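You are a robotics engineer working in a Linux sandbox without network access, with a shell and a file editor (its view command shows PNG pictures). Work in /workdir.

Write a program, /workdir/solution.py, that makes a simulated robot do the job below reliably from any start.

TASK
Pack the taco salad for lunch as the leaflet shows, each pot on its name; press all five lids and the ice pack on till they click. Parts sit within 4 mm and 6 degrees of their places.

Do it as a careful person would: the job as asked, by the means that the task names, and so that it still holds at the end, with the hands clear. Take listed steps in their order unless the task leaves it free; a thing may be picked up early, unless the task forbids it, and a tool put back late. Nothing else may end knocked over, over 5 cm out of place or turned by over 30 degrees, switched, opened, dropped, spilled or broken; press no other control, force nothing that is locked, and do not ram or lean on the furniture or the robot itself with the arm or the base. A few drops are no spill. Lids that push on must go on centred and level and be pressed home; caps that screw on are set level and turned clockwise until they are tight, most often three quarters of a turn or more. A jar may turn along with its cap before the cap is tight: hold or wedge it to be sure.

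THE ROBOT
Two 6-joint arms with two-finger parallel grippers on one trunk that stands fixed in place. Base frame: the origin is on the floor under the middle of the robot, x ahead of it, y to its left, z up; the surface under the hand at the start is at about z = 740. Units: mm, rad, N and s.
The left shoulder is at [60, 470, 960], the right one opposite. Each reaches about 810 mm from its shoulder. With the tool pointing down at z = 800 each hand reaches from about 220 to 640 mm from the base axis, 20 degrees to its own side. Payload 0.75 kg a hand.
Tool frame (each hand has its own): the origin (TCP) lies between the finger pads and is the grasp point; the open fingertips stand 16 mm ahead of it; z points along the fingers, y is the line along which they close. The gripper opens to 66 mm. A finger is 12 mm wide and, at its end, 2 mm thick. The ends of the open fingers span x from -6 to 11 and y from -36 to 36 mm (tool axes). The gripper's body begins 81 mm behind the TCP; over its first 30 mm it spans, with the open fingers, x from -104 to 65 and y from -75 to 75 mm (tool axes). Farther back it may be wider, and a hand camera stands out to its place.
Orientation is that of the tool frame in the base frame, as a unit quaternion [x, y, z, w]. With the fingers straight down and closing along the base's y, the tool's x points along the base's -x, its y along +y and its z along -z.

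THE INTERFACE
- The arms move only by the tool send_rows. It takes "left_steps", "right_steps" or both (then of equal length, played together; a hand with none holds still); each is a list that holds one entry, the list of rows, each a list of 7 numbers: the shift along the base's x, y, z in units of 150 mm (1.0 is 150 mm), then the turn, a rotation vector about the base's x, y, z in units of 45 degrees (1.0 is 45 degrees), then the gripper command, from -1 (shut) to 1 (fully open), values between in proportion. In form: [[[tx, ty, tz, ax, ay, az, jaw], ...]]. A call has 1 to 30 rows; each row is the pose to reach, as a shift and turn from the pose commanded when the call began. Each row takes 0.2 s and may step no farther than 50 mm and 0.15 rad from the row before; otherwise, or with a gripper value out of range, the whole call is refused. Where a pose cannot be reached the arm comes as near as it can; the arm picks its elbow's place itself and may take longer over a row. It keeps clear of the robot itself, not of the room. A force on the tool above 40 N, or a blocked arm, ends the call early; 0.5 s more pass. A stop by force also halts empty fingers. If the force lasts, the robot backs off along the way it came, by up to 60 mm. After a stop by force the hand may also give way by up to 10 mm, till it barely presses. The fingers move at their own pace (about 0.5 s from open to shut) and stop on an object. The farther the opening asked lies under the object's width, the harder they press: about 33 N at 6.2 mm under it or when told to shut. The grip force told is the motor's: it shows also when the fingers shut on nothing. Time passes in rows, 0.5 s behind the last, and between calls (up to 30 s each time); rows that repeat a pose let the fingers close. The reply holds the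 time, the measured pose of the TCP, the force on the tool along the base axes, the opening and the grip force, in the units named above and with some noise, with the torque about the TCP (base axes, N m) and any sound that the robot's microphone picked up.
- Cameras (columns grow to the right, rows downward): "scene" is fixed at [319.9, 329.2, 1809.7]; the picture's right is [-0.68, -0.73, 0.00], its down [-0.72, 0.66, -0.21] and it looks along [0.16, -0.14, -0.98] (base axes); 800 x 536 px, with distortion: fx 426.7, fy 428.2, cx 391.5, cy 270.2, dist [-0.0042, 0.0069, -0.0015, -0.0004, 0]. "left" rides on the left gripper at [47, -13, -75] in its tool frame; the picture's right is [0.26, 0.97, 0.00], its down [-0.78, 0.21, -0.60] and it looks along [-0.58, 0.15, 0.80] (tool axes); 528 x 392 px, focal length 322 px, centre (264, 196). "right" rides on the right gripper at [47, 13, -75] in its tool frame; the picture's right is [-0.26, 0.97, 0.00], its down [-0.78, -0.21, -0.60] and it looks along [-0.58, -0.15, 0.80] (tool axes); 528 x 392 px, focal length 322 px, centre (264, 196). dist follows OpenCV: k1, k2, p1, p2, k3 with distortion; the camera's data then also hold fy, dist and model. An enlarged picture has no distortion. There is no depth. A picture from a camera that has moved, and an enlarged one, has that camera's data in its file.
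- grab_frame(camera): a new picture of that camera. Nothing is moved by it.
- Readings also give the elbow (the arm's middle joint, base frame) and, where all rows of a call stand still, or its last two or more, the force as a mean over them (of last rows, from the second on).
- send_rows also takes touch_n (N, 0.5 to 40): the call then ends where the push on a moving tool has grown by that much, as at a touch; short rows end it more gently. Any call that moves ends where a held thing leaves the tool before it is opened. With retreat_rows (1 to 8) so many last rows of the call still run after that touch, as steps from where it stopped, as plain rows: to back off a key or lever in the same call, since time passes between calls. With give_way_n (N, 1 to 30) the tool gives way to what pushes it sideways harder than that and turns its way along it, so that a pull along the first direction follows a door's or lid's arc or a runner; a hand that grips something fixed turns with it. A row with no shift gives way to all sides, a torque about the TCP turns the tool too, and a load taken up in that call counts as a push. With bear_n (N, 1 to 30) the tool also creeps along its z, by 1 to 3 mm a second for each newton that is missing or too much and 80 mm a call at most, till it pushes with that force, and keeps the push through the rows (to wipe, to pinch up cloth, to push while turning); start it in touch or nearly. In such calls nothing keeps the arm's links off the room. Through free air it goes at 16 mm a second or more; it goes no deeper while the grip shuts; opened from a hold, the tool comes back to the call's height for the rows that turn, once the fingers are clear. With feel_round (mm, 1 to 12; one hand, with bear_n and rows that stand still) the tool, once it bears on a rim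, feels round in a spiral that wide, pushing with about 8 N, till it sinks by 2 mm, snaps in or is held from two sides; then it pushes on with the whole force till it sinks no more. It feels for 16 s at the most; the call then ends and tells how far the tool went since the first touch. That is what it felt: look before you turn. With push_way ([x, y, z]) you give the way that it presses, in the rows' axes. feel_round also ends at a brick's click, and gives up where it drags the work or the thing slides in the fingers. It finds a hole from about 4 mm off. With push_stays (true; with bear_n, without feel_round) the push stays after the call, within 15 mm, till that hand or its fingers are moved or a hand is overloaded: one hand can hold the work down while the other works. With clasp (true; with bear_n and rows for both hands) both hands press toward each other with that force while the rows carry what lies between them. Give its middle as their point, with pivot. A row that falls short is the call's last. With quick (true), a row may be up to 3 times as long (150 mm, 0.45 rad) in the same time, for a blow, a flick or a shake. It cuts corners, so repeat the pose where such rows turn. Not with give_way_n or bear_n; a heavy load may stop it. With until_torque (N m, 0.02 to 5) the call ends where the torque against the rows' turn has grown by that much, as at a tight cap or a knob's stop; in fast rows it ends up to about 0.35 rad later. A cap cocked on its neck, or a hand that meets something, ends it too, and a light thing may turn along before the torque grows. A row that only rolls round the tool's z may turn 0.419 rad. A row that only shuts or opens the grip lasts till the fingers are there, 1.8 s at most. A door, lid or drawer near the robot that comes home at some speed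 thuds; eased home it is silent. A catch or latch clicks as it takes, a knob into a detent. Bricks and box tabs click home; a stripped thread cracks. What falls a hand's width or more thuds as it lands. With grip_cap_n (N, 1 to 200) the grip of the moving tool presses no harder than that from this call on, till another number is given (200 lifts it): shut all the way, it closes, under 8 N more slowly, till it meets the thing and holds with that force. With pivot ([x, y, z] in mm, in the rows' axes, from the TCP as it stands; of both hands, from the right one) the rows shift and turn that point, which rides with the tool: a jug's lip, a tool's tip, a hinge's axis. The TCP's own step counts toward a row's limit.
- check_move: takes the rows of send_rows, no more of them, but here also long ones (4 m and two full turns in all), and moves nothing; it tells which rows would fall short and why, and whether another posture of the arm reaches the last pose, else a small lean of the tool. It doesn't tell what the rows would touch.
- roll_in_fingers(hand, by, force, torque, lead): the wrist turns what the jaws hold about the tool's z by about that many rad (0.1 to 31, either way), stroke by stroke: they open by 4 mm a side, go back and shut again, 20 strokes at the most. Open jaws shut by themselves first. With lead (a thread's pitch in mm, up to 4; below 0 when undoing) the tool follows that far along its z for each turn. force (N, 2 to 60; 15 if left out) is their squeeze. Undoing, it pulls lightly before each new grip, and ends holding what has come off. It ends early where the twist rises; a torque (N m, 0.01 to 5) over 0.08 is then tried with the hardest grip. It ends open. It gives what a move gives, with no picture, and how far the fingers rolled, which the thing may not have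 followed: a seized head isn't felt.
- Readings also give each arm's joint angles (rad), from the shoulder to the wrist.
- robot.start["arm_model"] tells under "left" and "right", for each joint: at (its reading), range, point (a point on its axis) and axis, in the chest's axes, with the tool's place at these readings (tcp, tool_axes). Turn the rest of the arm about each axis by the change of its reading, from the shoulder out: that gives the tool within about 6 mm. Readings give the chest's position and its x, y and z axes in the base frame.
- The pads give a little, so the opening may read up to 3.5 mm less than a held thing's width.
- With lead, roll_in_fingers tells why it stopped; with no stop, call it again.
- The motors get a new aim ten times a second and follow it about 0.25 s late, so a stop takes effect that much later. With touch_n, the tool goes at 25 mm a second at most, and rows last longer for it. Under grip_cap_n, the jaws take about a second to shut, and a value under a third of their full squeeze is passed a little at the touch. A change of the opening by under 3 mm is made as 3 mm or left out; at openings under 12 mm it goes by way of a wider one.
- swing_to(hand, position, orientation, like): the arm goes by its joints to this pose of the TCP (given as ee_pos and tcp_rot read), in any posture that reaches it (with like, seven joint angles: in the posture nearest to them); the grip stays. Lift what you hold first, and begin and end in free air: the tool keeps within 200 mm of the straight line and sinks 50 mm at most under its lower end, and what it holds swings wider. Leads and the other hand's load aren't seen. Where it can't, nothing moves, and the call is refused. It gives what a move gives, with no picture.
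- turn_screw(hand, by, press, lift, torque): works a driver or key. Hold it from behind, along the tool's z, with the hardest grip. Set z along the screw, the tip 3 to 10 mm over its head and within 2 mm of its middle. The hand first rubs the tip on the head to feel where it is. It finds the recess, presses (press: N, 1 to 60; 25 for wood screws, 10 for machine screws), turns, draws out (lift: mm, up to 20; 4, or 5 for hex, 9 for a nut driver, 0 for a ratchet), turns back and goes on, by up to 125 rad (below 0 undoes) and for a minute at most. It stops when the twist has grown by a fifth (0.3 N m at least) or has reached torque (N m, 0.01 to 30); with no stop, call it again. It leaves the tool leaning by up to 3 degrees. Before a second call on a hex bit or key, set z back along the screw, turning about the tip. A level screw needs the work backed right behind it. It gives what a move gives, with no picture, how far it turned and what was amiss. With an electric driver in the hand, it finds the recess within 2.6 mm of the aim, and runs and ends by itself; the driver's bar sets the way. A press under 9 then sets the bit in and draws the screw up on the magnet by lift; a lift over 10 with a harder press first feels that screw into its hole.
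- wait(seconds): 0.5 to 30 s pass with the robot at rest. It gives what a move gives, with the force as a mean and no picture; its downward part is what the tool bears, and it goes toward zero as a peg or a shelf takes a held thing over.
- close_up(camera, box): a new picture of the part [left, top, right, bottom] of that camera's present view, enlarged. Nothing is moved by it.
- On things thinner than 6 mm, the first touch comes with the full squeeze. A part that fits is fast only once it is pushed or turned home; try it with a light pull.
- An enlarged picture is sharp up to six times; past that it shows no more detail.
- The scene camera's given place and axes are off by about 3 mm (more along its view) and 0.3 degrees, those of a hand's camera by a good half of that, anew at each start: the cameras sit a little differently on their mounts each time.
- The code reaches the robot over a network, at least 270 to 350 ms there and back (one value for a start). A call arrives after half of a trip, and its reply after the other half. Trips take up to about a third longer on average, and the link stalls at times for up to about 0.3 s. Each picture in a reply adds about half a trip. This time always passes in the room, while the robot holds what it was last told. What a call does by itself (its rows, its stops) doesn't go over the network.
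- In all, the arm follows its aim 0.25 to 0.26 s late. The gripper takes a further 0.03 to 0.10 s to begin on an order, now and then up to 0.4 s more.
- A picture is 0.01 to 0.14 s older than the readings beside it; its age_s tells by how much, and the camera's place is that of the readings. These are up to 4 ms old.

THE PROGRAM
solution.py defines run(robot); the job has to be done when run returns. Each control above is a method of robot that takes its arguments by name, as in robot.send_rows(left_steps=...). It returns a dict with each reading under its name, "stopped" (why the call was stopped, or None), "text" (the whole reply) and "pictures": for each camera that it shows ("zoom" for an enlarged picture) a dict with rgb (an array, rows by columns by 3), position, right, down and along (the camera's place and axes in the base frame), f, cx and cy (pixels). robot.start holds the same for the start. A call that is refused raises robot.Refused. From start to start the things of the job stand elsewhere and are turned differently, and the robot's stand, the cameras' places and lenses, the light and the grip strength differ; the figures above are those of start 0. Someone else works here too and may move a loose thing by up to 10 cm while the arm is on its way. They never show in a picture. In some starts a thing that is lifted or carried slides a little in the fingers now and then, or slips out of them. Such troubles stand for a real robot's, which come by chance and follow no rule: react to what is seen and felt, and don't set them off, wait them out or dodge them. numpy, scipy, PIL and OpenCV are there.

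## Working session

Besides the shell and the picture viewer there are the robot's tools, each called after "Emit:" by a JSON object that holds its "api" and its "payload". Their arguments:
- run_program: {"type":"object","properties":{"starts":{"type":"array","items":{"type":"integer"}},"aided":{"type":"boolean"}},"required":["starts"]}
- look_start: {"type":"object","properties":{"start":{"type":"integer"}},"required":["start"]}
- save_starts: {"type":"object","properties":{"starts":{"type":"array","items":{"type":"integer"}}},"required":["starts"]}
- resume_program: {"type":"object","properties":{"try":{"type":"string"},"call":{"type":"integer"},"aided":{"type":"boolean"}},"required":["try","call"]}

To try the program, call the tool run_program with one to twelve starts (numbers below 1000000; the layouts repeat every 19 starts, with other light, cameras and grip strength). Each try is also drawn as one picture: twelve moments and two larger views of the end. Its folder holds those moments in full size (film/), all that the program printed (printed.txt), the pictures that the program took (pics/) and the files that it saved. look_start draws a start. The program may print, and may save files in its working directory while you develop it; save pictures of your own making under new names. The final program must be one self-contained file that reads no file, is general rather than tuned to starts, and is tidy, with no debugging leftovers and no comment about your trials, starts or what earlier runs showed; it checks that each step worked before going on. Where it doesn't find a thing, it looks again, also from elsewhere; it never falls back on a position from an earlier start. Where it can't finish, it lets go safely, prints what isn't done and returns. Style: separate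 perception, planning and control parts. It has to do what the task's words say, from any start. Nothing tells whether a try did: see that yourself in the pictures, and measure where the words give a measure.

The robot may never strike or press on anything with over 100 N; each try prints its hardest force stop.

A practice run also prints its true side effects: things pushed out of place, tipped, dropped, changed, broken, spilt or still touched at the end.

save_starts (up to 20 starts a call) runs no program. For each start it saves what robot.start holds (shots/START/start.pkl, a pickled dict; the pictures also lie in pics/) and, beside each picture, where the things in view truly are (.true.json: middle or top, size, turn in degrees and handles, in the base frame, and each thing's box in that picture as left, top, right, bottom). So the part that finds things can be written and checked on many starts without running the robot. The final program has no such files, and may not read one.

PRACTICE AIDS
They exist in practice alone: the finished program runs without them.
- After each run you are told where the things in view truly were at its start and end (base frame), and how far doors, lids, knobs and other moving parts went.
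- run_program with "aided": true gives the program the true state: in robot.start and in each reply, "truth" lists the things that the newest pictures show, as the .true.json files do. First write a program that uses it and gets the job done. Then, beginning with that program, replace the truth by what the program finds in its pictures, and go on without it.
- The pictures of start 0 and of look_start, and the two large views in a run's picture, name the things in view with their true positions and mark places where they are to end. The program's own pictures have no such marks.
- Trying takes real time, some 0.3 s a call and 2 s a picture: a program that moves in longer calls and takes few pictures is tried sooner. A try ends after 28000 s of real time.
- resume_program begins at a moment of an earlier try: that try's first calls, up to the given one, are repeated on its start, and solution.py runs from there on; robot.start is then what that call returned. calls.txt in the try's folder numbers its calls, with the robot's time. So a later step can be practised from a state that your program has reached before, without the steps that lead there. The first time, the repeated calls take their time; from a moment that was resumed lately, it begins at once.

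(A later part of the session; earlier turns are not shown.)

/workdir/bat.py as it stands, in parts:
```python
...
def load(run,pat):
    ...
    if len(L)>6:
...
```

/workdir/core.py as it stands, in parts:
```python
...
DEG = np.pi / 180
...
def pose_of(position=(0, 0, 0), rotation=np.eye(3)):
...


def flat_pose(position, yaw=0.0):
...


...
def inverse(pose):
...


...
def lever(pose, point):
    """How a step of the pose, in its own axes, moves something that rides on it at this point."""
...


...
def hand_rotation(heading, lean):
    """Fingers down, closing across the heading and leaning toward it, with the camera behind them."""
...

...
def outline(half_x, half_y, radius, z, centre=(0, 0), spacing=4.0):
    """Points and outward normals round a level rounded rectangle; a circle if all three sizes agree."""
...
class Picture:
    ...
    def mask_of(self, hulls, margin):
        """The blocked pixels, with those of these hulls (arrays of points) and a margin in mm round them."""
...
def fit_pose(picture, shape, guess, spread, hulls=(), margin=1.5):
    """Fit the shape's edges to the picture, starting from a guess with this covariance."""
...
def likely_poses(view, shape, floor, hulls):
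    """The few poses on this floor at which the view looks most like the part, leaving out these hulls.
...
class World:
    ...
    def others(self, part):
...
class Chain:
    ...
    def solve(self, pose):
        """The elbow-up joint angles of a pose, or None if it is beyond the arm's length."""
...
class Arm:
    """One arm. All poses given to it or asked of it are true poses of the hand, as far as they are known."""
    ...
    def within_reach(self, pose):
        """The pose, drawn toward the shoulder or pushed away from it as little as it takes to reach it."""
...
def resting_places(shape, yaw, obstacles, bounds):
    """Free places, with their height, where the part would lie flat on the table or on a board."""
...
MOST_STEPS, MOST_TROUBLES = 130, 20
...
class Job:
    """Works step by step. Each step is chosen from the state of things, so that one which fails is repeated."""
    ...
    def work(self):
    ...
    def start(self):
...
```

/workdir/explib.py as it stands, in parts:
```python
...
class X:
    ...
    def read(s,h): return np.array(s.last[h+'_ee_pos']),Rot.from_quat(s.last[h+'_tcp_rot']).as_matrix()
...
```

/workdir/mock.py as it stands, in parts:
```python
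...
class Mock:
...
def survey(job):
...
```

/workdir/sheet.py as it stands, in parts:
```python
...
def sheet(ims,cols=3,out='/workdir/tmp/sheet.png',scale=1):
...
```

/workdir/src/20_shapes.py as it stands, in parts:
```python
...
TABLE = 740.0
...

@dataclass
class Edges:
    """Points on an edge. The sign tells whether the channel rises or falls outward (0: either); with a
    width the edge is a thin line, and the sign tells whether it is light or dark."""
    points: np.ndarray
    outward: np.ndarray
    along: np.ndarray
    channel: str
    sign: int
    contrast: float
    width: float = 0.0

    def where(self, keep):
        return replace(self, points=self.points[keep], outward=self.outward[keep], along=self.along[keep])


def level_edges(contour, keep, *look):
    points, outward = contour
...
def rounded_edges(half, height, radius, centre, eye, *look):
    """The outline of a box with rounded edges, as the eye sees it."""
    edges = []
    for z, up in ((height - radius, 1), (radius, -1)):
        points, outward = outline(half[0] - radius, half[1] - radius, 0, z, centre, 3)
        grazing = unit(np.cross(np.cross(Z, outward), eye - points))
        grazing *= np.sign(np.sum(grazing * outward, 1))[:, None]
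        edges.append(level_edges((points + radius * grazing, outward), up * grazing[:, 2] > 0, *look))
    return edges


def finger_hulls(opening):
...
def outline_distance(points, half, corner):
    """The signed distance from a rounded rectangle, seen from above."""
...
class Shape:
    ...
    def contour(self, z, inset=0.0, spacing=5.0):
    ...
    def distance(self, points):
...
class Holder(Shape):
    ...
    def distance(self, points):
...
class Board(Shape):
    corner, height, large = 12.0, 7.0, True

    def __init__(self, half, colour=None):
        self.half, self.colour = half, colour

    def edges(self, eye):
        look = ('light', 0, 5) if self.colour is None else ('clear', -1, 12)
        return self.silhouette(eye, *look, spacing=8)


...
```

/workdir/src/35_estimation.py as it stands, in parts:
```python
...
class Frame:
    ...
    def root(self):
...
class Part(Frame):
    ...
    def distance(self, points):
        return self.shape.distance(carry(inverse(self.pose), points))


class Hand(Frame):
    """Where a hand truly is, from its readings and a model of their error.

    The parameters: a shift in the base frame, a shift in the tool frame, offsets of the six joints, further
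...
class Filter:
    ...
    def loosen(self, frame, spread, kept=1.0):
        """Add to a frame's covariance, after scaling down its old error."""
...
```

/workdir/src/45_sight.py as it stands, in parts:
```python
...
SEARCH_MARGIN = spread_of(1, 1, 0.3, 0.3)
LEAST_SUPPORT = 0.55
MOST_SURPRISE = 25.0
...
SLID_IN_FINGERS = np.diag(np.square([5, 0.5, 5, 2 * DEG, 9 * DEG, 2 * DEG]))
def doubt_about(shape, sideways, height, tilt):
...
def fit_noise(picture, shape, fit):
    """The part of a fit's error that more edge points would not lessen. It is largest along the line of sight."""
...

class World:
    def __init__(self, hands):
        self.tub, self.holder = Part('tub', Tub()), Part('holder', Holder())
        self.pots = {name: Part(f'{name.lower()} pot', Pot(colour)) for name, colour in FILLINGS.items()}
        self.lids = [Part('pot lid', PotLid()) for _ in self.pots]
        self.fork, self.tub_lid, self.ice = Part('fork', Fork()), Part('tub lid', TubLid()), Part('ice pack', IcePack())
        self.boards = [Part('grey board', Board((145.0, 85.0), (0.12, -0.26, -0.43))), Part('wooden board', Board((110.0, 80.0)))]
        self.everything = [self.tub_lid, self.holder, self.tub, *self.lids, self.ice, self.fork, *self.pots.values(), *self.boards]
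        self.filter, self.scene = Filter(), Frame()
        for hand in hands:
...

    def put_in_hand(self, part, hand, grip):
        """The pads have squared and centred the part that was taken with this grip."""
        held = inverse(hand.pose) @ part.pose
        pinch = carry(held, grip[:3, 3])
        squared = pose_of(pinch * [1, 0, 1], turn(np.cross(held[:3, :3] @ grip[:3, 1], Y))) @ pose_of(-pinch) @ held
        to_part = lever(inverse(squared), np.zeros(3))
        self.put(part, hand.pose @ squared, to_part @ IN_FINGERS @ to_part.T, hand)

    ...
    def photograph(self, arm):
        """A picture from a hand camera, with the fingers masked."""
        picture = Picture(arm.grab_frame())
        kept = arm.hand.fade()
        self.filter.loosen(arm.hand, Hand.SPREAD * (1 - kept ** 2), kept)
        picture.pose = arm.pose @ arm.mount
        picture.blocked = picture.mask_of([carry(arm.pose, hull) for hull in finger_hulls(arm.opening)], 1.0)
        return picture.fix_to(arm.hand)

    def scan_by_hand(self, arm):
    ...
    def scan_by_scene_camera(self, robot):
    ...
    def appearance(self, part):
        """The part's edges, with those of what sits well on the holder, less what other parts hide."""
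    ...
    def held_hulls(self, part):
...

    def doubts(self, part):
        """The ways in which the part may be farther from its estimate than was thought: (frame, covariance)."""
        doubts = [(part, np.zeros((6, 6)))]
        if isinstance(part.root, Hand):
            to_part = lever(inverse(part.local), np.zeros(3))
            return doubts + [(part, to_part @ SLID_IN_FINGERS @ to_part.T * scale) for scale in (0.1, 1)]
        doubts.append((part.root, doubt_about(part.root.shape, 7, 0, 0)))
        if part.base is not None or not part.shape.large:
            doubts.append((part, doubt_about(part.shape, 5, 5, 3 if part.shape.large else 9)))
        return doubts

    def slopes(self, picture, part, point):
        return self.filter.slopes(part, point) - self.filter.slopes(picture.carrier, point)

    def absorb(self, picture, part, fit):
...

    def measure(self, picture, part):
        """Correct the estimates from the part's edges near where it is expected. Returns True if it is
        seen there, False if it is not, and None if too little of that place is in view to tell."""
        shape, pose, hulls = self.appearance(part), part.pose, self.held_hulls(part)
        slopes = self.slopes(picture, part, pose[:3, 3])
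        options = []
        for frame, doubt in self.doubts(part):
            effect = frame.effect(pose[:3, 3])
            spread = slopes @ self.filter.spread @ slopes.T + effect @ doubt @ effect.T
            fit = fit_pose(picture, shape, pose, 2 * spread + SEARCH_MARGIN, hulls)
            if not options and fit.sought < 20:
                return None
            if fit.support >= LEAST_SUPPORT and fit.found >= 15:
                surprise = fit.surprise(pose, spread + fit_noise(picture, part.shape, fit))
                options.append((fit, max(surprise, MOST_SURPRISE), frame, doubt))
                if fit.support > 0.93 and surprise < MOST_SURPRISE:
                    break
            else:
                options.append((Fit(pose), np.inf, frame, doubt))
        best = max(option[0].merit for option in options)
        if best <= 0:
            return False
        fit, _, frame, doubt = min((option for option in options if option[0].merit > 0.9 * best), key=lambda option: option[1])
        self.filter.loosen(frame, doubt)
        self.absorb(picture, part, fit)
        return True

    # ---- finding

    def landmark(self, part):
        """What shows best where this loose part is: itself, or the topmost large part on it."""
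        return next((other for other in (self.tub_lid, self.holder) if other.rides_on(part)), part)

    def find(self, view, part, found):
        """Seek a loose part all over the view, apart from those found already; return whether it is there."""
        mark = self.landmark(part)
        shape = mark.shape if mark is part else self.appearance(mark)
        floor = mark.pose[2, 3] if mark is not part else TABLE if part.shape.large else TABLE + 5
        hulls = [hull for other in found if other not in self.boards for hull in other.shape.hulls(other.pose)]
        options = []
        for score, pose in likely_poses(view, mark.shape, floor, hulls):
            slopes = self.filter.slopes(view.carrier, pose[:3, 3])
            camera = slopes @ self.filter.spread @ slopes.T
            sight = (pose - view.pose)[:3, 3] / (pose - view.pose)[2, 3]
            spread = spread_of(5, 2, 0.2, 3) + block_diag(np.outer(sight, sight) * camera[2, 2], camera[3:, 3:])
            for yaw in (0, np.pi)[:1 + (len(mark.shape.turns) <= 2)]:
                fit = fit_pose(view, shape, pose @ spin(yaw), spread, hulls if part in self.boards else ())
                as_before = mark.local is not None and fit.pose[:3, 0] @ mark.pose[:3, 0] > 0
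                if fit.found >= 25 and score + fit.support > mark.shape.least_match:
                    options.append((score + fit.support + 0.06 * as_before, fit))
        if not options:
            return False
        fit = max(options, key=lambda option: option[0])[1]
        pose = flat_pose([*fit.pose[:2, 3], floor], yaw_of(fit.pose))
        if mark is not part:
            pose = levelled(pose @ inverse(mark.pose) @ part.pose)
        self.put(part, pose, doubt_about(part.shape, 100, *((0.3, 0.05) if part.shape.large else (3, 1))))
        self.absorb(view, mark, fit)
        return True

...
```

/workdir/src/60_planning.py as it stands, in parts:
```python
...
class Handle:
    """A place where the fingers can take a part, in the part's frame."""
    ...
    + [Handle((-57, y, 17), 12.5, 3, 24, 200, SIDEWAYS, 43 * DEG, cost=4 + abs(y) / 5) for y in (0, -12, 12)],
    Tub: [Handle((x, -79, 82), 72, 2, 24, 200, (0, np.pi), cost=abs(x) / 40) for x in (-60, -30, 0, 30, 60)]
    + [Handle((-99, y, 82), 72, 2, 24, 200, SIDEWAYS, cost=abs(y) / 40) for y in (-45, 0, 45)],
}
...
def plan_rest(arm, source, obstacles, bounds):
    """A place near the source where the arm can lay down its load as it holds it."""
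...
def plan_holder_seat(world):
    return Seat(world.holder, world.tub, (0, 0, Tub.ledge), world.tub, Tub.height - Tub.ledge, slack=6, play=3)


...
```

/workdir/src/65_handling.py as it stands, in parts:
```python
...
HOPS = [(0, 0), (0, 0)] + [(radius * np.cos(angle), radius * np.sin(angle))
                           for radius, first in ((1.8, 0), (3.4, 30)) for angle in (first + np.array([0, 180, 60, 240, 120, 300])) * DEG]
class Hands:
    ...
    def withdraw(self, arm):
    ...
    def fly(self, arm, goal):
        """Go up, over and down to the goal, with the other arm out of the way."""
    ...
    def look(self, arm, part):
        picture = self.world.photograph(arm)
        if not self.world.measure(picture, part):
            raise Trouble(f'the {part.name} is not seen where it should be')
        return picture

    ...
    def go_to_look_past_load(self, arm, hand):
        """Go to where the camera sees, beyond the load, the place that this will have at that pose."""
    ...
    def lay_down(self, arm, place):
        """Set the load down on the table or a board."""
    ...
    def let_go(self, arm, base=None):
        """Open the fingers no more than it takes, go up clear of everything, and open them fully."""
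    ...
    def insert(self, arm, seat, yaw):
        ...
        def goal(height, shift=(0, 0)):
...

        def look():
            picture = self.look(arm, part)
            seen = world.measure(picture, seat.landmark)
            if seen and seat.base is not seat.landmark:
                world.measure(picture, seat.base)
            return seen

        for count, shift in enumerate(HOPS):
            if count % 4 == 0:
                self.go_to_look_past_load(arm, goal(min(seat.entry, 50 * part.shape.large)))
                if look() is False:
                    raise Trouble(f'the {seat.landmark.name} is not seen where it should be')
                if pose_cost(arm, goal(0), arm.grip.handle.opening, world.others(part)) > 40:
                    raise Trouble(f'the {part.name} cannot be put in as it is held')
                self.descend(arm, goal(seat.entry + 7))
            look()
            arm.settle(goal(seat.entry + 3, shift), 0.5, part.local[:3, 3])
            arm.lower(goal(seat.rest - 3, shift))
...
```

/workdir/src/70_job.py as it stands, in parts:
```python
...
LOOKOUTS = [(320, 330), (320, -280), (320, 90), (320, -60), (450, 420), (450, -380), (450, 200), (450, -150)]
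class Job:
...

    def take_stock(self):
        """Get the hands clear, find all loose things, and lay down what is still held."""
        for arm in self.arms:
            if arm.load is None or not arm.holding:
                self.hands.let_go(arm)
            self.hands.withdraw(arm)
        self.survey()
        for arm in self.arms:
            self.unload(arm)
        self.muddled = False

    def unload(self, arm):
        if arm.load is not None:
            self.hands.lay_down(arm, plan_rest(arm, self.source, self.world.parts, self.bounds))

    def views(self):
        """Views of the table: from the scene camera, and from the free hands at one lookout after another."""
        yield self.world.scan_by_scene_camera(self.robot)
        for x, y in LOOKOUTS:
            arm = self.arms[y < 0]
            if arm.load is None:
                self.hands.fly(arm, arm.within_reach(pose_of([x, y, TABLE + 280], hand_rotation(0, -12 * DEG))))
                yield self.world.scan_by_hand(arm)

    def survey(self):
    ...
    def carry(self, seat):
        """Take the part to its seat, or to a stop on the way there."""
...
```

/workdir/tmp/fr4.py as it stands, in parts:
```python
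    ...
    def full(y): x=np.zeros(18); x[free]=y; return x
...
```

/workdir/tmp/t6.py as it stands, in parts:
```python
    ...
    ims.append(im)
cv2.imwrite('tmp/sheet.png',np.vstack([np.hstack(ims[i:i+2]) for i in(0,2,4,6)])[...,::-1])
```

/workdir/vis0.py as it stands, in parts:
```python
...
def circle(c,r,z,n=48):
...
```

View /workdir/start0/pics/000_scene.png

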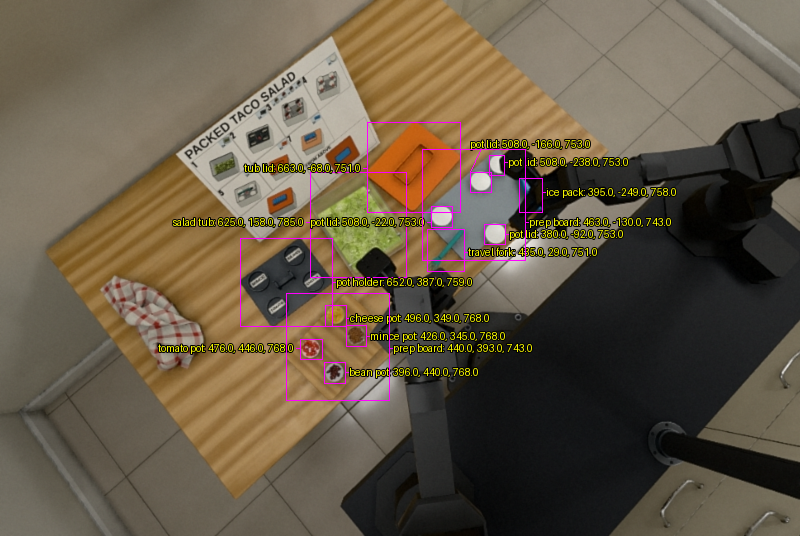

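```bash
cd /workdir && python3 - <<'E'
def sub(p,old,new):
    s=open(p).read(); assert s.count(old)==1,(p,old,s.count(old)); open(p,'w').write(s.replace(old,new))
def between(p,a,b,new):
    s=open(p).read(); i=s.index(a); j=s.index(b,i); open(p,'w').write(s[:i]+new+s[j:])
S='src/45_sight.py'
sub('src/20_shapes.py',"points, outward = outline(half[0] - radius, half[1] - radius, 0, z, centre, 3)","points, outward = outline(half[0] - radius, half[1] - radius, 0, z, centre, radius * 0.65)")
sub(S,"""        picture.blocked = picture.mask_of([carry(arm.pose, hull) for hull in finger_hulls(arm.opening)], 1.0)
""","""        fingers = finger_hulls(arm.grip.handle.width if arm.holding else arm.opening)
        picture.blocked = picture.mask_of([carry(arm.pose, hull) for hull in fingers], 0.7)
""")
between(S,"    def doubts(self, part):","    def slopes(self",'''    def doubts(self, part):
        """The ways in which the part may be farther from its estimate than was thought: (frame, covariance)."""
        if isinstance(part.root, Hand):
            to_part = lever(inverse(part.local), np.zeros(3))
            return [(part, to_part @ SLID_IN_FINGERS @ to_part.T * scale) for scale in (0.1, 1)]
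        doubts = [(part.root, doubt_about(part.root.shape, 7, 0, 0))]
        if not part.checked and (part.base is not None or not part.shape.large):
            doubts.append((part, doubt_about(part.shape, 5, 5, 3 if part.shape.large else 9)))
        return doubts

''')
between(S,"    def measure(self, picture, part):","    # ---- finding",'''    def measure(self, picture, part):
        """Correct the estimates from the part's edges near where it is expected. Returns True if it is
        seen there, False if it is not, and None if too little of that place is in view to tell.
        It takes a good view and a clearly better fit to show that the part has moved."""
        shape, pose, hulls = self.appearance(part), part.pose, self.held_hulls(part)
        slopes = self.slopes(picture, part, pose[:3, 3])
        held = isinstance(part.root, Hand)

        def attempt(frame, doubt):
            effect = frame.effect(pose[:3, 3])
            spread = slopes @ self.filter.spread @ slopes.T + effect @ doubt @ effect.T
            fit = fit_pose(picture, shape, pose, 2 * spread + SEARCH_MARGIN, hulls)
            surprise = fit.surprise(pose, spread + fit_noise(picture, part.shape, fit)) if fit.support >= LEAST_SUPPORT else np.inf
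            return Sighting(fit, surprise, frame, doubt)

        best = attempt(part, np.zeros((6, 6)))
        glimpse = best.fit.sought < (12 if held else 45)
        if glimpse and (best.fit.found < 15 or best.surprise > MOST_SURPRISE):
            return None
        for frame, doubt in self.doubts(part):
            if not glimpse and (best.fit.support < 0.93 + 0.04 * held or best.surprise > MOST_SURPRISE):
                other = attempt(frame, doubt)
                best = other if other.beats(best, 0.06 if held else 0.25) else best
        if best.surprise == np.inf:
            return False
        self.filter.loosen(best.frame, best.doubt)
        self.absorb(picture, part, best.fit)
        return True

''')
sub(S,'''class World:
''','''@dataclass
class Sighting:
    """A fit made on the assumption that this frame has moved by a step with the covariance `doubt`."""
    fit: Fit
    surprise: float
    frame: Frame
    doubt: np.ndarray

    def beats(self, other, margin):
        if self.fit.support < 0.7 or self.fit.found < 15:
            return False
        gain = (self.fit.merit - other.fit.merit) / self.fit.sought
        return gain > margin or (gain > -0.08 and other.surprise > max(self.surprise, MOST_SURPRISE))


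class World:
''')
sub(S,'''        for score, pose in likely_poses(view, mark.shape, floor, hulls):
''','''        for score, pose in likely_poses(view, mark.shape, floor, hulls):
            if part in self.boards and sum(other.lies_over(part.shape, pose) for other in found) < 2:
                continue
''')
sub('src/35_estimation.py','''        return self.shape.distance(carry(inverse(self.pose), points))
''','''        return self.shape.distance(carry(inverse(self.pose), points))

    def lies_over(self, shape, pose):
        """Whether the part's middle is within the outline of that shape at that pose."""
        return outline_distance(carry(inverse(pose), self.pose[:3, 3]), shape.half, shape.corner) < 0
''')
sub('src/20_shapes.py',"    corner, height, large = 12.0, 7.0, True\n","    corner, height, large, least_match = 12.0, 7.0, True, 0.75\n")
P='src/60_planning.py'
sub(P,"""    Tub: [Handle((x, -79, 82), 72, 2, 24,""","""    Tub: [Handle((x, -78.5, 82), 72, 3, 24,""")
sub(P,"""Handle((-99, y, 82), 72, 2, 24""","""Handle((-98.5, y, 82), 72, 3, 24""")
sub(P,"slack=6, play=3)","slack=6, play=1.5)")
H='src/65_handling.py'
sub(H,'''        picture = self.world.photograph(arm)
        if not self.world.measure(picture, part):
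            raise''','''        picture = self.world.photograph(arm)
        seen = self.world.measure(picture, part)
        if not seen and not (seen is None and part is arm.load and arm.holding):
            raise''')
sub(H,'''        for count, shift in enumerate(HOPS):
            if count % 4 == 0:
                self.go_to_look_past_load(arm, goal(min(seat.entry, 50 * part.shape.large)))
                if look() is False:
''','''        for count, shift in enumerate(HOPS[:8] if part.shape.large else HOPS):
            if part.shape.large and count == 0:
                self.fly(arm, goal(seat.entry + 7))
            elif not part.shape.large and count % 4 == 0:
                self.go_to_look_past_load(arm, goal(0))
                if look() is False:
''')
J='src/70_job.py'
between(J,"    def take_stock(self):","    def views(self):",'''    def take_stock(self):
        """Lay down what is held, get the hands clear, and find all loose things."""
        for arm in self.arms:
            self.unload(arm)
        for arm in self.arms:
            self.hands.let_go(arm)
            self.hands.withdraw(arm)
        self.survey()
        self.muddled = False

    def unload(self, arm):
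        if arm.load is not None and not arm.holding:
            print(f'The {arm.load.name} has slipped out of the fingers.')
            self.world.lose(arm.load)
            arm.load = None
        if arm.load is not None:
            self.hands.lay_down(arm, plan_rest(arm, self.source, self.world.parts, self.bounds))

''')
sub(J,'''        """Views of the table: from the scene camera, and from the free hands at one lookout after another."""
        yield self.world.scan_by_scene_camera(self.robot)
        for x, y in LOOKOUTS:
            arm = self.arms[y < 0]
            if arm.load is None:
                self.hands.fly(arm, arm.within_reach(pose_of([x, y, TABLE + 280], hand_rotation(0, -12 * DEG))))
                yield self.world.scan_by_hand(arm)
''','''        """Views of the table: from the scene camera, and from the hands at one lookout after another."""
        yield self.world.scan_by_scene_camera(self.robot)
        for x, y in LOOKOUTS:
            arm = self.arms[y < 0]
            self.hands.fly(arm, arm.within_reach(pose_of([x, y, TABLE + 280], hand_rotation(0, -12 * DEG))))
            yield self.world.scan_by_hand(arm)
''')
sub(S,'''    def put_in_hand(''','''    def lose(self, part):
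        part.base, part.local, part.checked = None, None, False

    def put_in_hand(''')
E
sed -i 's/^Friction.lead=.*$/Chain.lead=lambda s,j,d:np.zeros(6)/' mock.py
./r tmp/a.py 2>&1 | cut -c1-200
```

```text
0 missing [] 0 off ['grey board 527 4 tilt 0'] cpu 8.3 1.1
1 missing [] 0 off ['grey board 531 -1 tilt 0'] cpu 8.0 1.5
3 missing ['ice pack'] 0 off ['tub lid 9 0 tilt 0', 'holder 10 0 tilt 0', 'tub 9 0 tilt 0', 'pot lid 8 0 tilt 1', 'pot lid 8 0 tilt 1', 'pot lid 8 0 tilt 1', 'ice pack 9 -0 tilt 0', 'mince pot 7 0 til
4 missing [] 0 off ['ice pack 8 1 tilt 3'] cpu 8.5 1.1
7 missing [] 0 off ['ice pack 10 -1 tilt 6'] cpu 8.6 1.2
13 missing ['tub', 'pot lid', 'pot lid', 'ice pack', 'fork', 'mince pot', 'wooden board'] 7 off ['holder 11 1 tilt 0', 'beans pot 12 0 tilt 1', 'tomato pot 13 0 tilt 1', 'cheese pot 12 0 tilt 0'] cpu 
14 missing [] 0 off [] cpu 8.7 1.1
15 missing [] 0 off ['pot lid 2 0 tilt 10'] cpu 8.4 1.3
18 missing [] 0 off ['grey board 534 -13 tilt 0'] cpu 8.4 1.1
21 missing ['holder', 'mince pot', 'tomato pot', 'cheese pot', 'wooden board'] 5 off ['tub lid 9 1 tilt 0', 'tub 8 -0 tilt 0', 'pot lid 10 0 tilt 0', 'pot lid 9 0 tilt 0', 'pot lid 10 0 tilt 0', 'pot 
25 missing [] 0 off [] cpu 8.6 1.0
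32 missing ['holder', 'tub', 'pot lid', 'pot lid', 'pot lid', 'pot lid', 'fork', 'mince pot', 'beans pot', 'tomato pot', 'cheese pot', 'grey board', 'wooden board'] 13 off [] cpu 7.8 7.0
```

```bash
cd /workdir && ./r -c pass; (python3 mock.py 0 1 2 3 4 5 6 7 8 > tmp/m1.txt 2>&1 &  python3 mock.py 9 10 11 12 13 14 15 16 17 18 > tmp/m2.txt 2>&1; wait); cat tmp/m1.txt tmp/m2.txt | cut -c1-330
```

```text
0 ho:L6p(1) mi:L18(1) be:L12(1) to:L18(2) ch:L6(2) po:L24(4) po:L18(3) po:R6(3)> po:L18(3) po:R6(3)> po:L12(3) fo:L6(2) tu:R36p(14)> tu:L24(2) ic:R12(1)> ic:L0(1) The lunch is packed.
   tub [537.2 189.8] 3 calls 449 rows 3681 {'carry pot lid/tomato pot': -6.4, 'carry pot lid/cheese pot': -6.3, 'carry pot lid/mince pot': -6.3, 'carry pot lid/beans pot': -6.2, 'carry tub lid/tub lid': -0.9} 29
1 ho:L12p(1) mi:L12(1) be:L12(1) to:L12(2) ch:L6(2) po:L24(9) po:R12(3)> po:L30(6) po:R24(6) po:R12(3)> po:L30(6) fo:L30(6) tu:R30p(10)> tu:L24(4) ic:R0(0)> ic:L18(2) The lunch is packed.
   tub [448.7 127.9] 0 calls 446 rows 3743 {'carry pot lid/tub': -0.5, 'carry pot lid/cheese pot': -6.4, 'carry pot lid/tomato pot': -6.5, 'carry pot lid/beans pot': -6.4, 'carry pot lid/mince pot': -6.5} 25
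2 ho:L0(0) mi:L12(2) be:L12(1) to:L12(2) ch:L18(1) po:R24(4) po:R12(2) po:R12(2) po:R6(3) fo:L6(5) Trouble: the left arm cannot take that pose
fo:L6(5) Trouble: the left arm cannot take that pose
Not packed: tub lid, ice pack, fork
   tub [359.3  45.7] -74 calls 315 rows 2596 {'carry pot lid/mince pot': -6.4, 'carry pot lid/tomato pot': -6.2, 'carry pot lid/beans pot': -6.2, 'carry pot lid/cheese pot': -6.1, 'carry fork/tub': -1.5, 'take_/tub': -1.5} 20
3 no truth wooden board
ho:L6p(1) mi:L12(1) be:L12(1) to:L18(2) ch:L6(2) po:R30(6) po:R18(4) po:R24(10) po:R6(3) fo:R24(5) tu:R30(6) ic:R24(5) The lunch is packed.
   tub [390.3  61.7] -172 calls 366 rows 3032 {'carry pot lid/tomato pot': -6.5, 'carry pot lid/cheese pot': -6.3, 'carry pot lid/wooden board': -0.5, 'carry pot lid/mince pot': -6.4, 'carry pot lid/beans pot': -6.1, 'carry ice pack/tub lid*': 5.5} 28
4 ho:L0(1) mi:L12(1) be:L12(1) to:L6(2) ch:L12(1) po:R24(4) po:R18(4) po:R12(2) po:R6(3) fo:R12(3) tu:R12(1) ic:R12(1) The lunch is packed.
   tub [345.1  53.3] -88 calls 367 rows 2943 {'carry pot lid/mince pot': -6.4, 'carry pot lid/tomato pot': -6.3, 'carry pot lid/beans pot': -6.2, 'carry pot lid/cheese pot': -6.1} 21
5 ho:L6(1) mi:L12(1) be:L12(1) to:L6(2) ch:L12(2) po:R24(5) po:R24(5) po:R6(3) po:R12(2) fo:R12(2) tu:R18(2) ic:R12(1) The lunch is packed.
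   tub [377.8  41.2] -93 calls 366 rows 2904 {'carry pot lid/tomato pot': -6.5, 'carry pot lid/mince pot': -6.4, 'carry pot lid/cheese pot': -6.1, 'carry pot lid/beans pot': -6.2} 18
6 ho:L0(0) mi:L12(1) be:L12(1) to:L6(2) ch:L12(2) po:R30(7) po:R30(6) po:R6(3) po:R12(3) fo:R18(3) tu:R18(1) ic:R18(2) The lunch is packed.
   tub [375.4  60.1] 89 calls 366 rows 2953 {'carry pot lid/tomato pot': -6.5, 'carry pot lid/mince pot': -6.5, 'carry pot lid/cheese pot': -6.1, 'carry pot lid/beans pot': -6.2} 17
7 ho:L0(0) mi:L12(1) be:L18(1) to:L12(2) ch:L18(2) po:R12(2) po:R12(2) po:R12(2) po:R6(3) fo:R0(2) tu:R0(0) ic:R0(1) The lunch is packed.
   tub [338.8  -8. ] -90 calls 367 rows 2912 {'carry pot lid/mince pot': -6.2, 'carry pot lid/tomato pot': -6.2, 'carry pot lid/beans pot': -6.2, 'carry pot lid/cheese pot': -6.1} 18
8 ho:L0(1) mi:L6(2) be:L12(2) to:L12(1) ch:L18(1) po:L36(9) po:R18(4) po:R24(4) po:R6(2) fo:R24(5) tu:R24(4) ic:R30(5) The lunch is packed.
   tub [422.2  57.1] -175 calls 367 rows 3037 {'carry pot lid/beans pot': -6.6, 'carry pot lid/mince pot': -6.3, 'carry pot lid/cheese pot': -6.4, 'carry pot lid/tomato pot': -6.1, 'carry tub lid/tub*': -0.2, 'carry ice pack/tub lid*': 3.8, 'carry ice pack/tub*': 7.4} 19
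9 ho:L0(1) mi:L12(1) be:L12(1) to:L12(2) ch:L6(2) po:L6(2) po:L12(3) po:L24(3) po:R24(5) fo:L12(3) tu:R30p(10) ic:L24(3) The lunch is packed.
   tub [348.8 179. ] -176 calls 368 rows 2974 {'carry pot lid/tomato pot': -6.1, 'carry pot lid/cheese pot': -6.2, 'carry pot lid/mince pot': -6.4, 'carry pot lid/beans pot': -6.4} 19
10 ho:L0(1) mi:L6(2) be:L12(2) to:L12(1) ch:L18(1) po:R18(3) po:R24(3) po:R6(2) po:R6(2) fo:R12(3) tu:R18(1) ic:R18(2) The lunch is packed.
   tub [374.2  40.9] -4 calls 365 rows 2964 {'carry pot lid/mince pot': -6.3, 'carry pot lid/beans pot': -6.4, 'carry pot lid/tomato pot': -6.1, 'carry pot lid/cheese pot': -6.1, 'carry tub lid/tub*': 9.3, 'carry ice pack/tub lid*': 9.1} 19
11 ho:L6(1) mi:L6(2) be:L6(2) to:L18(1) ch:L24(2) po:R12(2) po:R24(3) po:R6(2) po:R6(2) fo:R0(3) tu:R18(1) ic:R12(1) The lunch is packed.
   tub [408.   -1.4] -1 calls 365 rows 2881 {'carry pot lid/mince pot': -6.2, 'carry pot lid/beans pot': -6.4, 'carry pot lid/tomato pot': -6.1, 'carry pot lid/cheese pot': -6.1} 21
12 ho:L6(1) mi:L6(2) be:L6(2) to:L18(1) ch:L18(2) po:R0(2)> po:L30(7) po:R18(4) po:R0(2)> po:L30(6) po:R12(3) fo:R24(5) tu:R24(3) ic:R24(4) The lunch is packed.
   tub [464.8  45.8] 22 calls 403 rows 3316 {'carry pot lid/beans pot': -6.6, 'carry pot lid/mince pot': -6.3, 'carry pot lid/cheese pot': -6.5, 'carry pot lid/tomato pot': -6.2, 'carry tub lid/tub*': 5.9, 'carry ice pack/tub lid*': 8.8} 29
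13 ho:L0(1) mi:L6(2) be:L12(2) to:L12(1) ch:L18(1) po:R24(5) po:R18(3) po:R12(3) po:R6(3) fo:R12(3) tu:R18(1) ic:R18(2) The lunch is packed.
   tub [407.1  27.1] -174 calls 369 rows 3026 {'carry pot lid/beans pot': -6.4, 'carry pot lid/mince pot': -6.3, 'carry pot lid/cheese pot': -6.2, 'carry pot lid/tomato pot': -6.1, 'carry tub lid/tub*': 10.0} 18
14 ho:L0(1) mi:L6(2) be:L12(2) to:L12(1) ch:L18(1) po:R12(2) po:R24(3) po:R6(2) po:R6(2) fo:R0(3) tu:R18(2) ic:R12(1) The lunch is packed.
   tub [390.8  17.4] 0 calls 361 rows 2885 {'carry pot lid/mince pot': -6.2, 'carry pot lid/beans pot': -6.5, 'carry pot lid/tomato pot': -6.1, 'carry pot lid/cheese pot': -6.1} 19
15 ho:L6(1) mi:L12(1) be:L24(2) to:L18(2) ch:L24(2) po:R12(2) po:R6(2) po:R12(2) po:R6(2) fo:R0(2) tu:R0(0) ic:R0(1) The lunch is packed.
   tub [349.7 -25.5] -89 calls 362 rows 2893 {'carry pot lid/mince pot': -6.2, 'carry pot lid/tomato pot': -6.1, 'carry pot lid/beans pot': -6.2, 'carry pot lid/cheese pot': -6.1} 18
16 ho:L0(0) mi:L12(2) be:L12(1) to:L12(2) ch:L12(1) po:R24(3) po:R12(3) po:R12(2) po:R6(3) fo:R6(2) tu:R6(0) ic:R6(1) The lunch is packed.
   tub [331.9  38. ] -89 calls 363 rows 2894 {'carry pot lid/mince pot': -6.4, 'carry pot lid/tomato pot': -6.2, 'carry pot lid/beans pot': -6.2, 'carry pot lid/cheese pot': -6.1} 18
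17 ho:L6(1) mi:L6(2) be:L6(2) to:L12(1) ch:L18(1) po:R24(3) po:R12(2) po:R6(2) po:R6(3) fo:R0(3) tu:R12(1) ic:R12(1) The lunch is packed.
   tub [400.1  13.2] 180 calls 357 rows 2871 {'carry pot lid/beans pot': -6.4, 'carry pot lid/mince pot': -6.2, 'carry pot lid/cheese pot': -6.1, 'carry pot lid/tomato pot': -6.1} 17
18 ho:L12p(1) mi:L12(1) be:L18(1) to:L6(2) ch:L6(2) po:L24(5) po:R6(3)> po:L6(4) po:R0(2)> po:L24(4) po:R6(3)> po:L6(3) fo:L0(3) Trouble: there is no way to carry the tub lid
Trouble: there is no way to carry the tub lid
Not packed: tub lid, ice pack
   tub [531.7 161.3] -77 calls 358 rows 2968 {'carry pot lid/mince pot': -6.4, 'carry pot lid/tomato pot': -6.1, 'carry pot lid/beans pot': -6.4, 'carry pot lid/cheese pot': -6.1} 24
```

```bash
cd /workdir && cat > tmp/m2.py <<'E'
exec(open('mock.py').read().split("if __name__")[0])
_w=Arm.within_reach
def within_reach(s,p):
    try: return _w(s,p)
    except Trouble: print('\n',p.round(2),s.chain.solve(p),s.joints,s.chain.limits.T); traceback.print_stack(limit=5); raise
Arm.within_reach=within_reach; MOST_TROUBLES=0
np.set_printoptions(precision=2)
m=Mock('2'); m.job=job=Job(m); job.start(); job.work(); print(job.world.fork.pose)
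E
python3 tmp/m2.py 2>&1 | tail -32
```

```text
  File "<string>", line 1942, in work
  File "<string>", line 2079, in carry
  File "<string>", line 1851, in insert
  File "<string>", line 1774, in go_to_look_past_load
  File "/workdir/tmp/m2.py", line 5, in within_reach
    except Trouble: print('\n',p.round(2),s.chain.solve(p),s.joints,s.chain.limits.T); traceback.print_stack(limit=5); raise
ho:L0(0) mi:L12(2) be:L12(1) to:L12(2) ch:L18(1) po:R24(4) po:R12(2) po:R12(2) po:R6(3) fo:L6(5) 
 [[  0.27  -0.96  -0.03 389.5 ]
 [ -0.96  -0.28   0.1  -59.61]
 [ -0.1    0.    -0.99 873.  ]
 [  0.     0.     0.     1.  ]] None [ 1.19  1.13  0.6   0.01  1.31 -0.11] [[-3.05 -1.82  0.03 -3.05 -1.83 -3.05]
 [ 3.05  1.22  3.11  3.05  2.2   3.05]]
Trouble: the left arm cannot take that pose
[[ -0.28  -0.96   0.   284.92]
 [  0.96  -0.28  -0.   -90.02]
 [  0.     0.     1.   771.5 ]
 [  0.     0.     0.     1.  ]]
```

```bash
cd /workdir && cat > tmp/top.py <<'E'
def top(job,extra=(),name='tmp/sheet.png'):
    im=np.full((700,1200,3),255,np.uint8); px=lambda P:np.c_[620-P[:,1],880-P[:,0]].astype(np.int32)
    for p in job.world.parts: cv2.polylines(im,[px(carry(p.pose,p.shape.contour(0)[0]))],True,(0,0,0),1); cv2.putText(im,p.name[:7],tuple(map(int,px(p.pose[None,:3,3])[0])),0,.4,(200,0,0))
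    for shape,pose,c in extra: cv2.polylines(im,[px(carry(pose,shape.contour(0)[0]))],True,c,1)
    b=job.bounds; cv2.rectangle(im,*[tuple(map(int,q)) for q in px(np.array(b))],(0,180,0),1)
    for a in job.arms:
        for r in (575,700): cv2.circle(im,tuple(map(int,px(a.chain.shoulder[None])[0])),r,(180,180,255),1)
    if name: cv2.imwrite(name,im)
    return im
E
cat > tmp/m2.py <<'E'
exec(open('mock.py').read().split("if __name__")[0]); exec(open('tmp/top.py').read()); MOST_TROUBLES=0
m=Mock('18'); m.job=job=Job(m); job.start(); job.work(); w=job.world; ex=[]
for yaw in np.arange(0,180,15)*DEG:
    P=resting_places(w.tub_lid.shape,yaw,w.others(w.tub_lid),job.bounds); P=P[(P[:,1]<100)&(P[:,0]<600)]; print(round(yaw/DEG),len(P),P[np.argmax(P[:,1])] if len(P) else '')
    if len(P): ex.append((w.tub_lid.shape,flat_pose(P[np.argmax(P[:,1])],yaw),(0,0,255)))
top(job,ex)
E
python3 tmp/m2.py 2>&1 | tail -14
```

```text
ho:L12p(1) mi:L12(1) be:L18(1) to:L6(2) ch:L6(2) po:L24(5) po:R6(3)> po:L6(4) po:R0(2)> po:L24(4) po:R6(3)> po:L6(3) fo:L0(3) Trouble: there is no way to carry the tub lid
0 0 
15 0 
30 0 
45 0 
60 0 
75 0 
90 0 
105 0 
120 0 
135 0 
150 0 
165 0 
```

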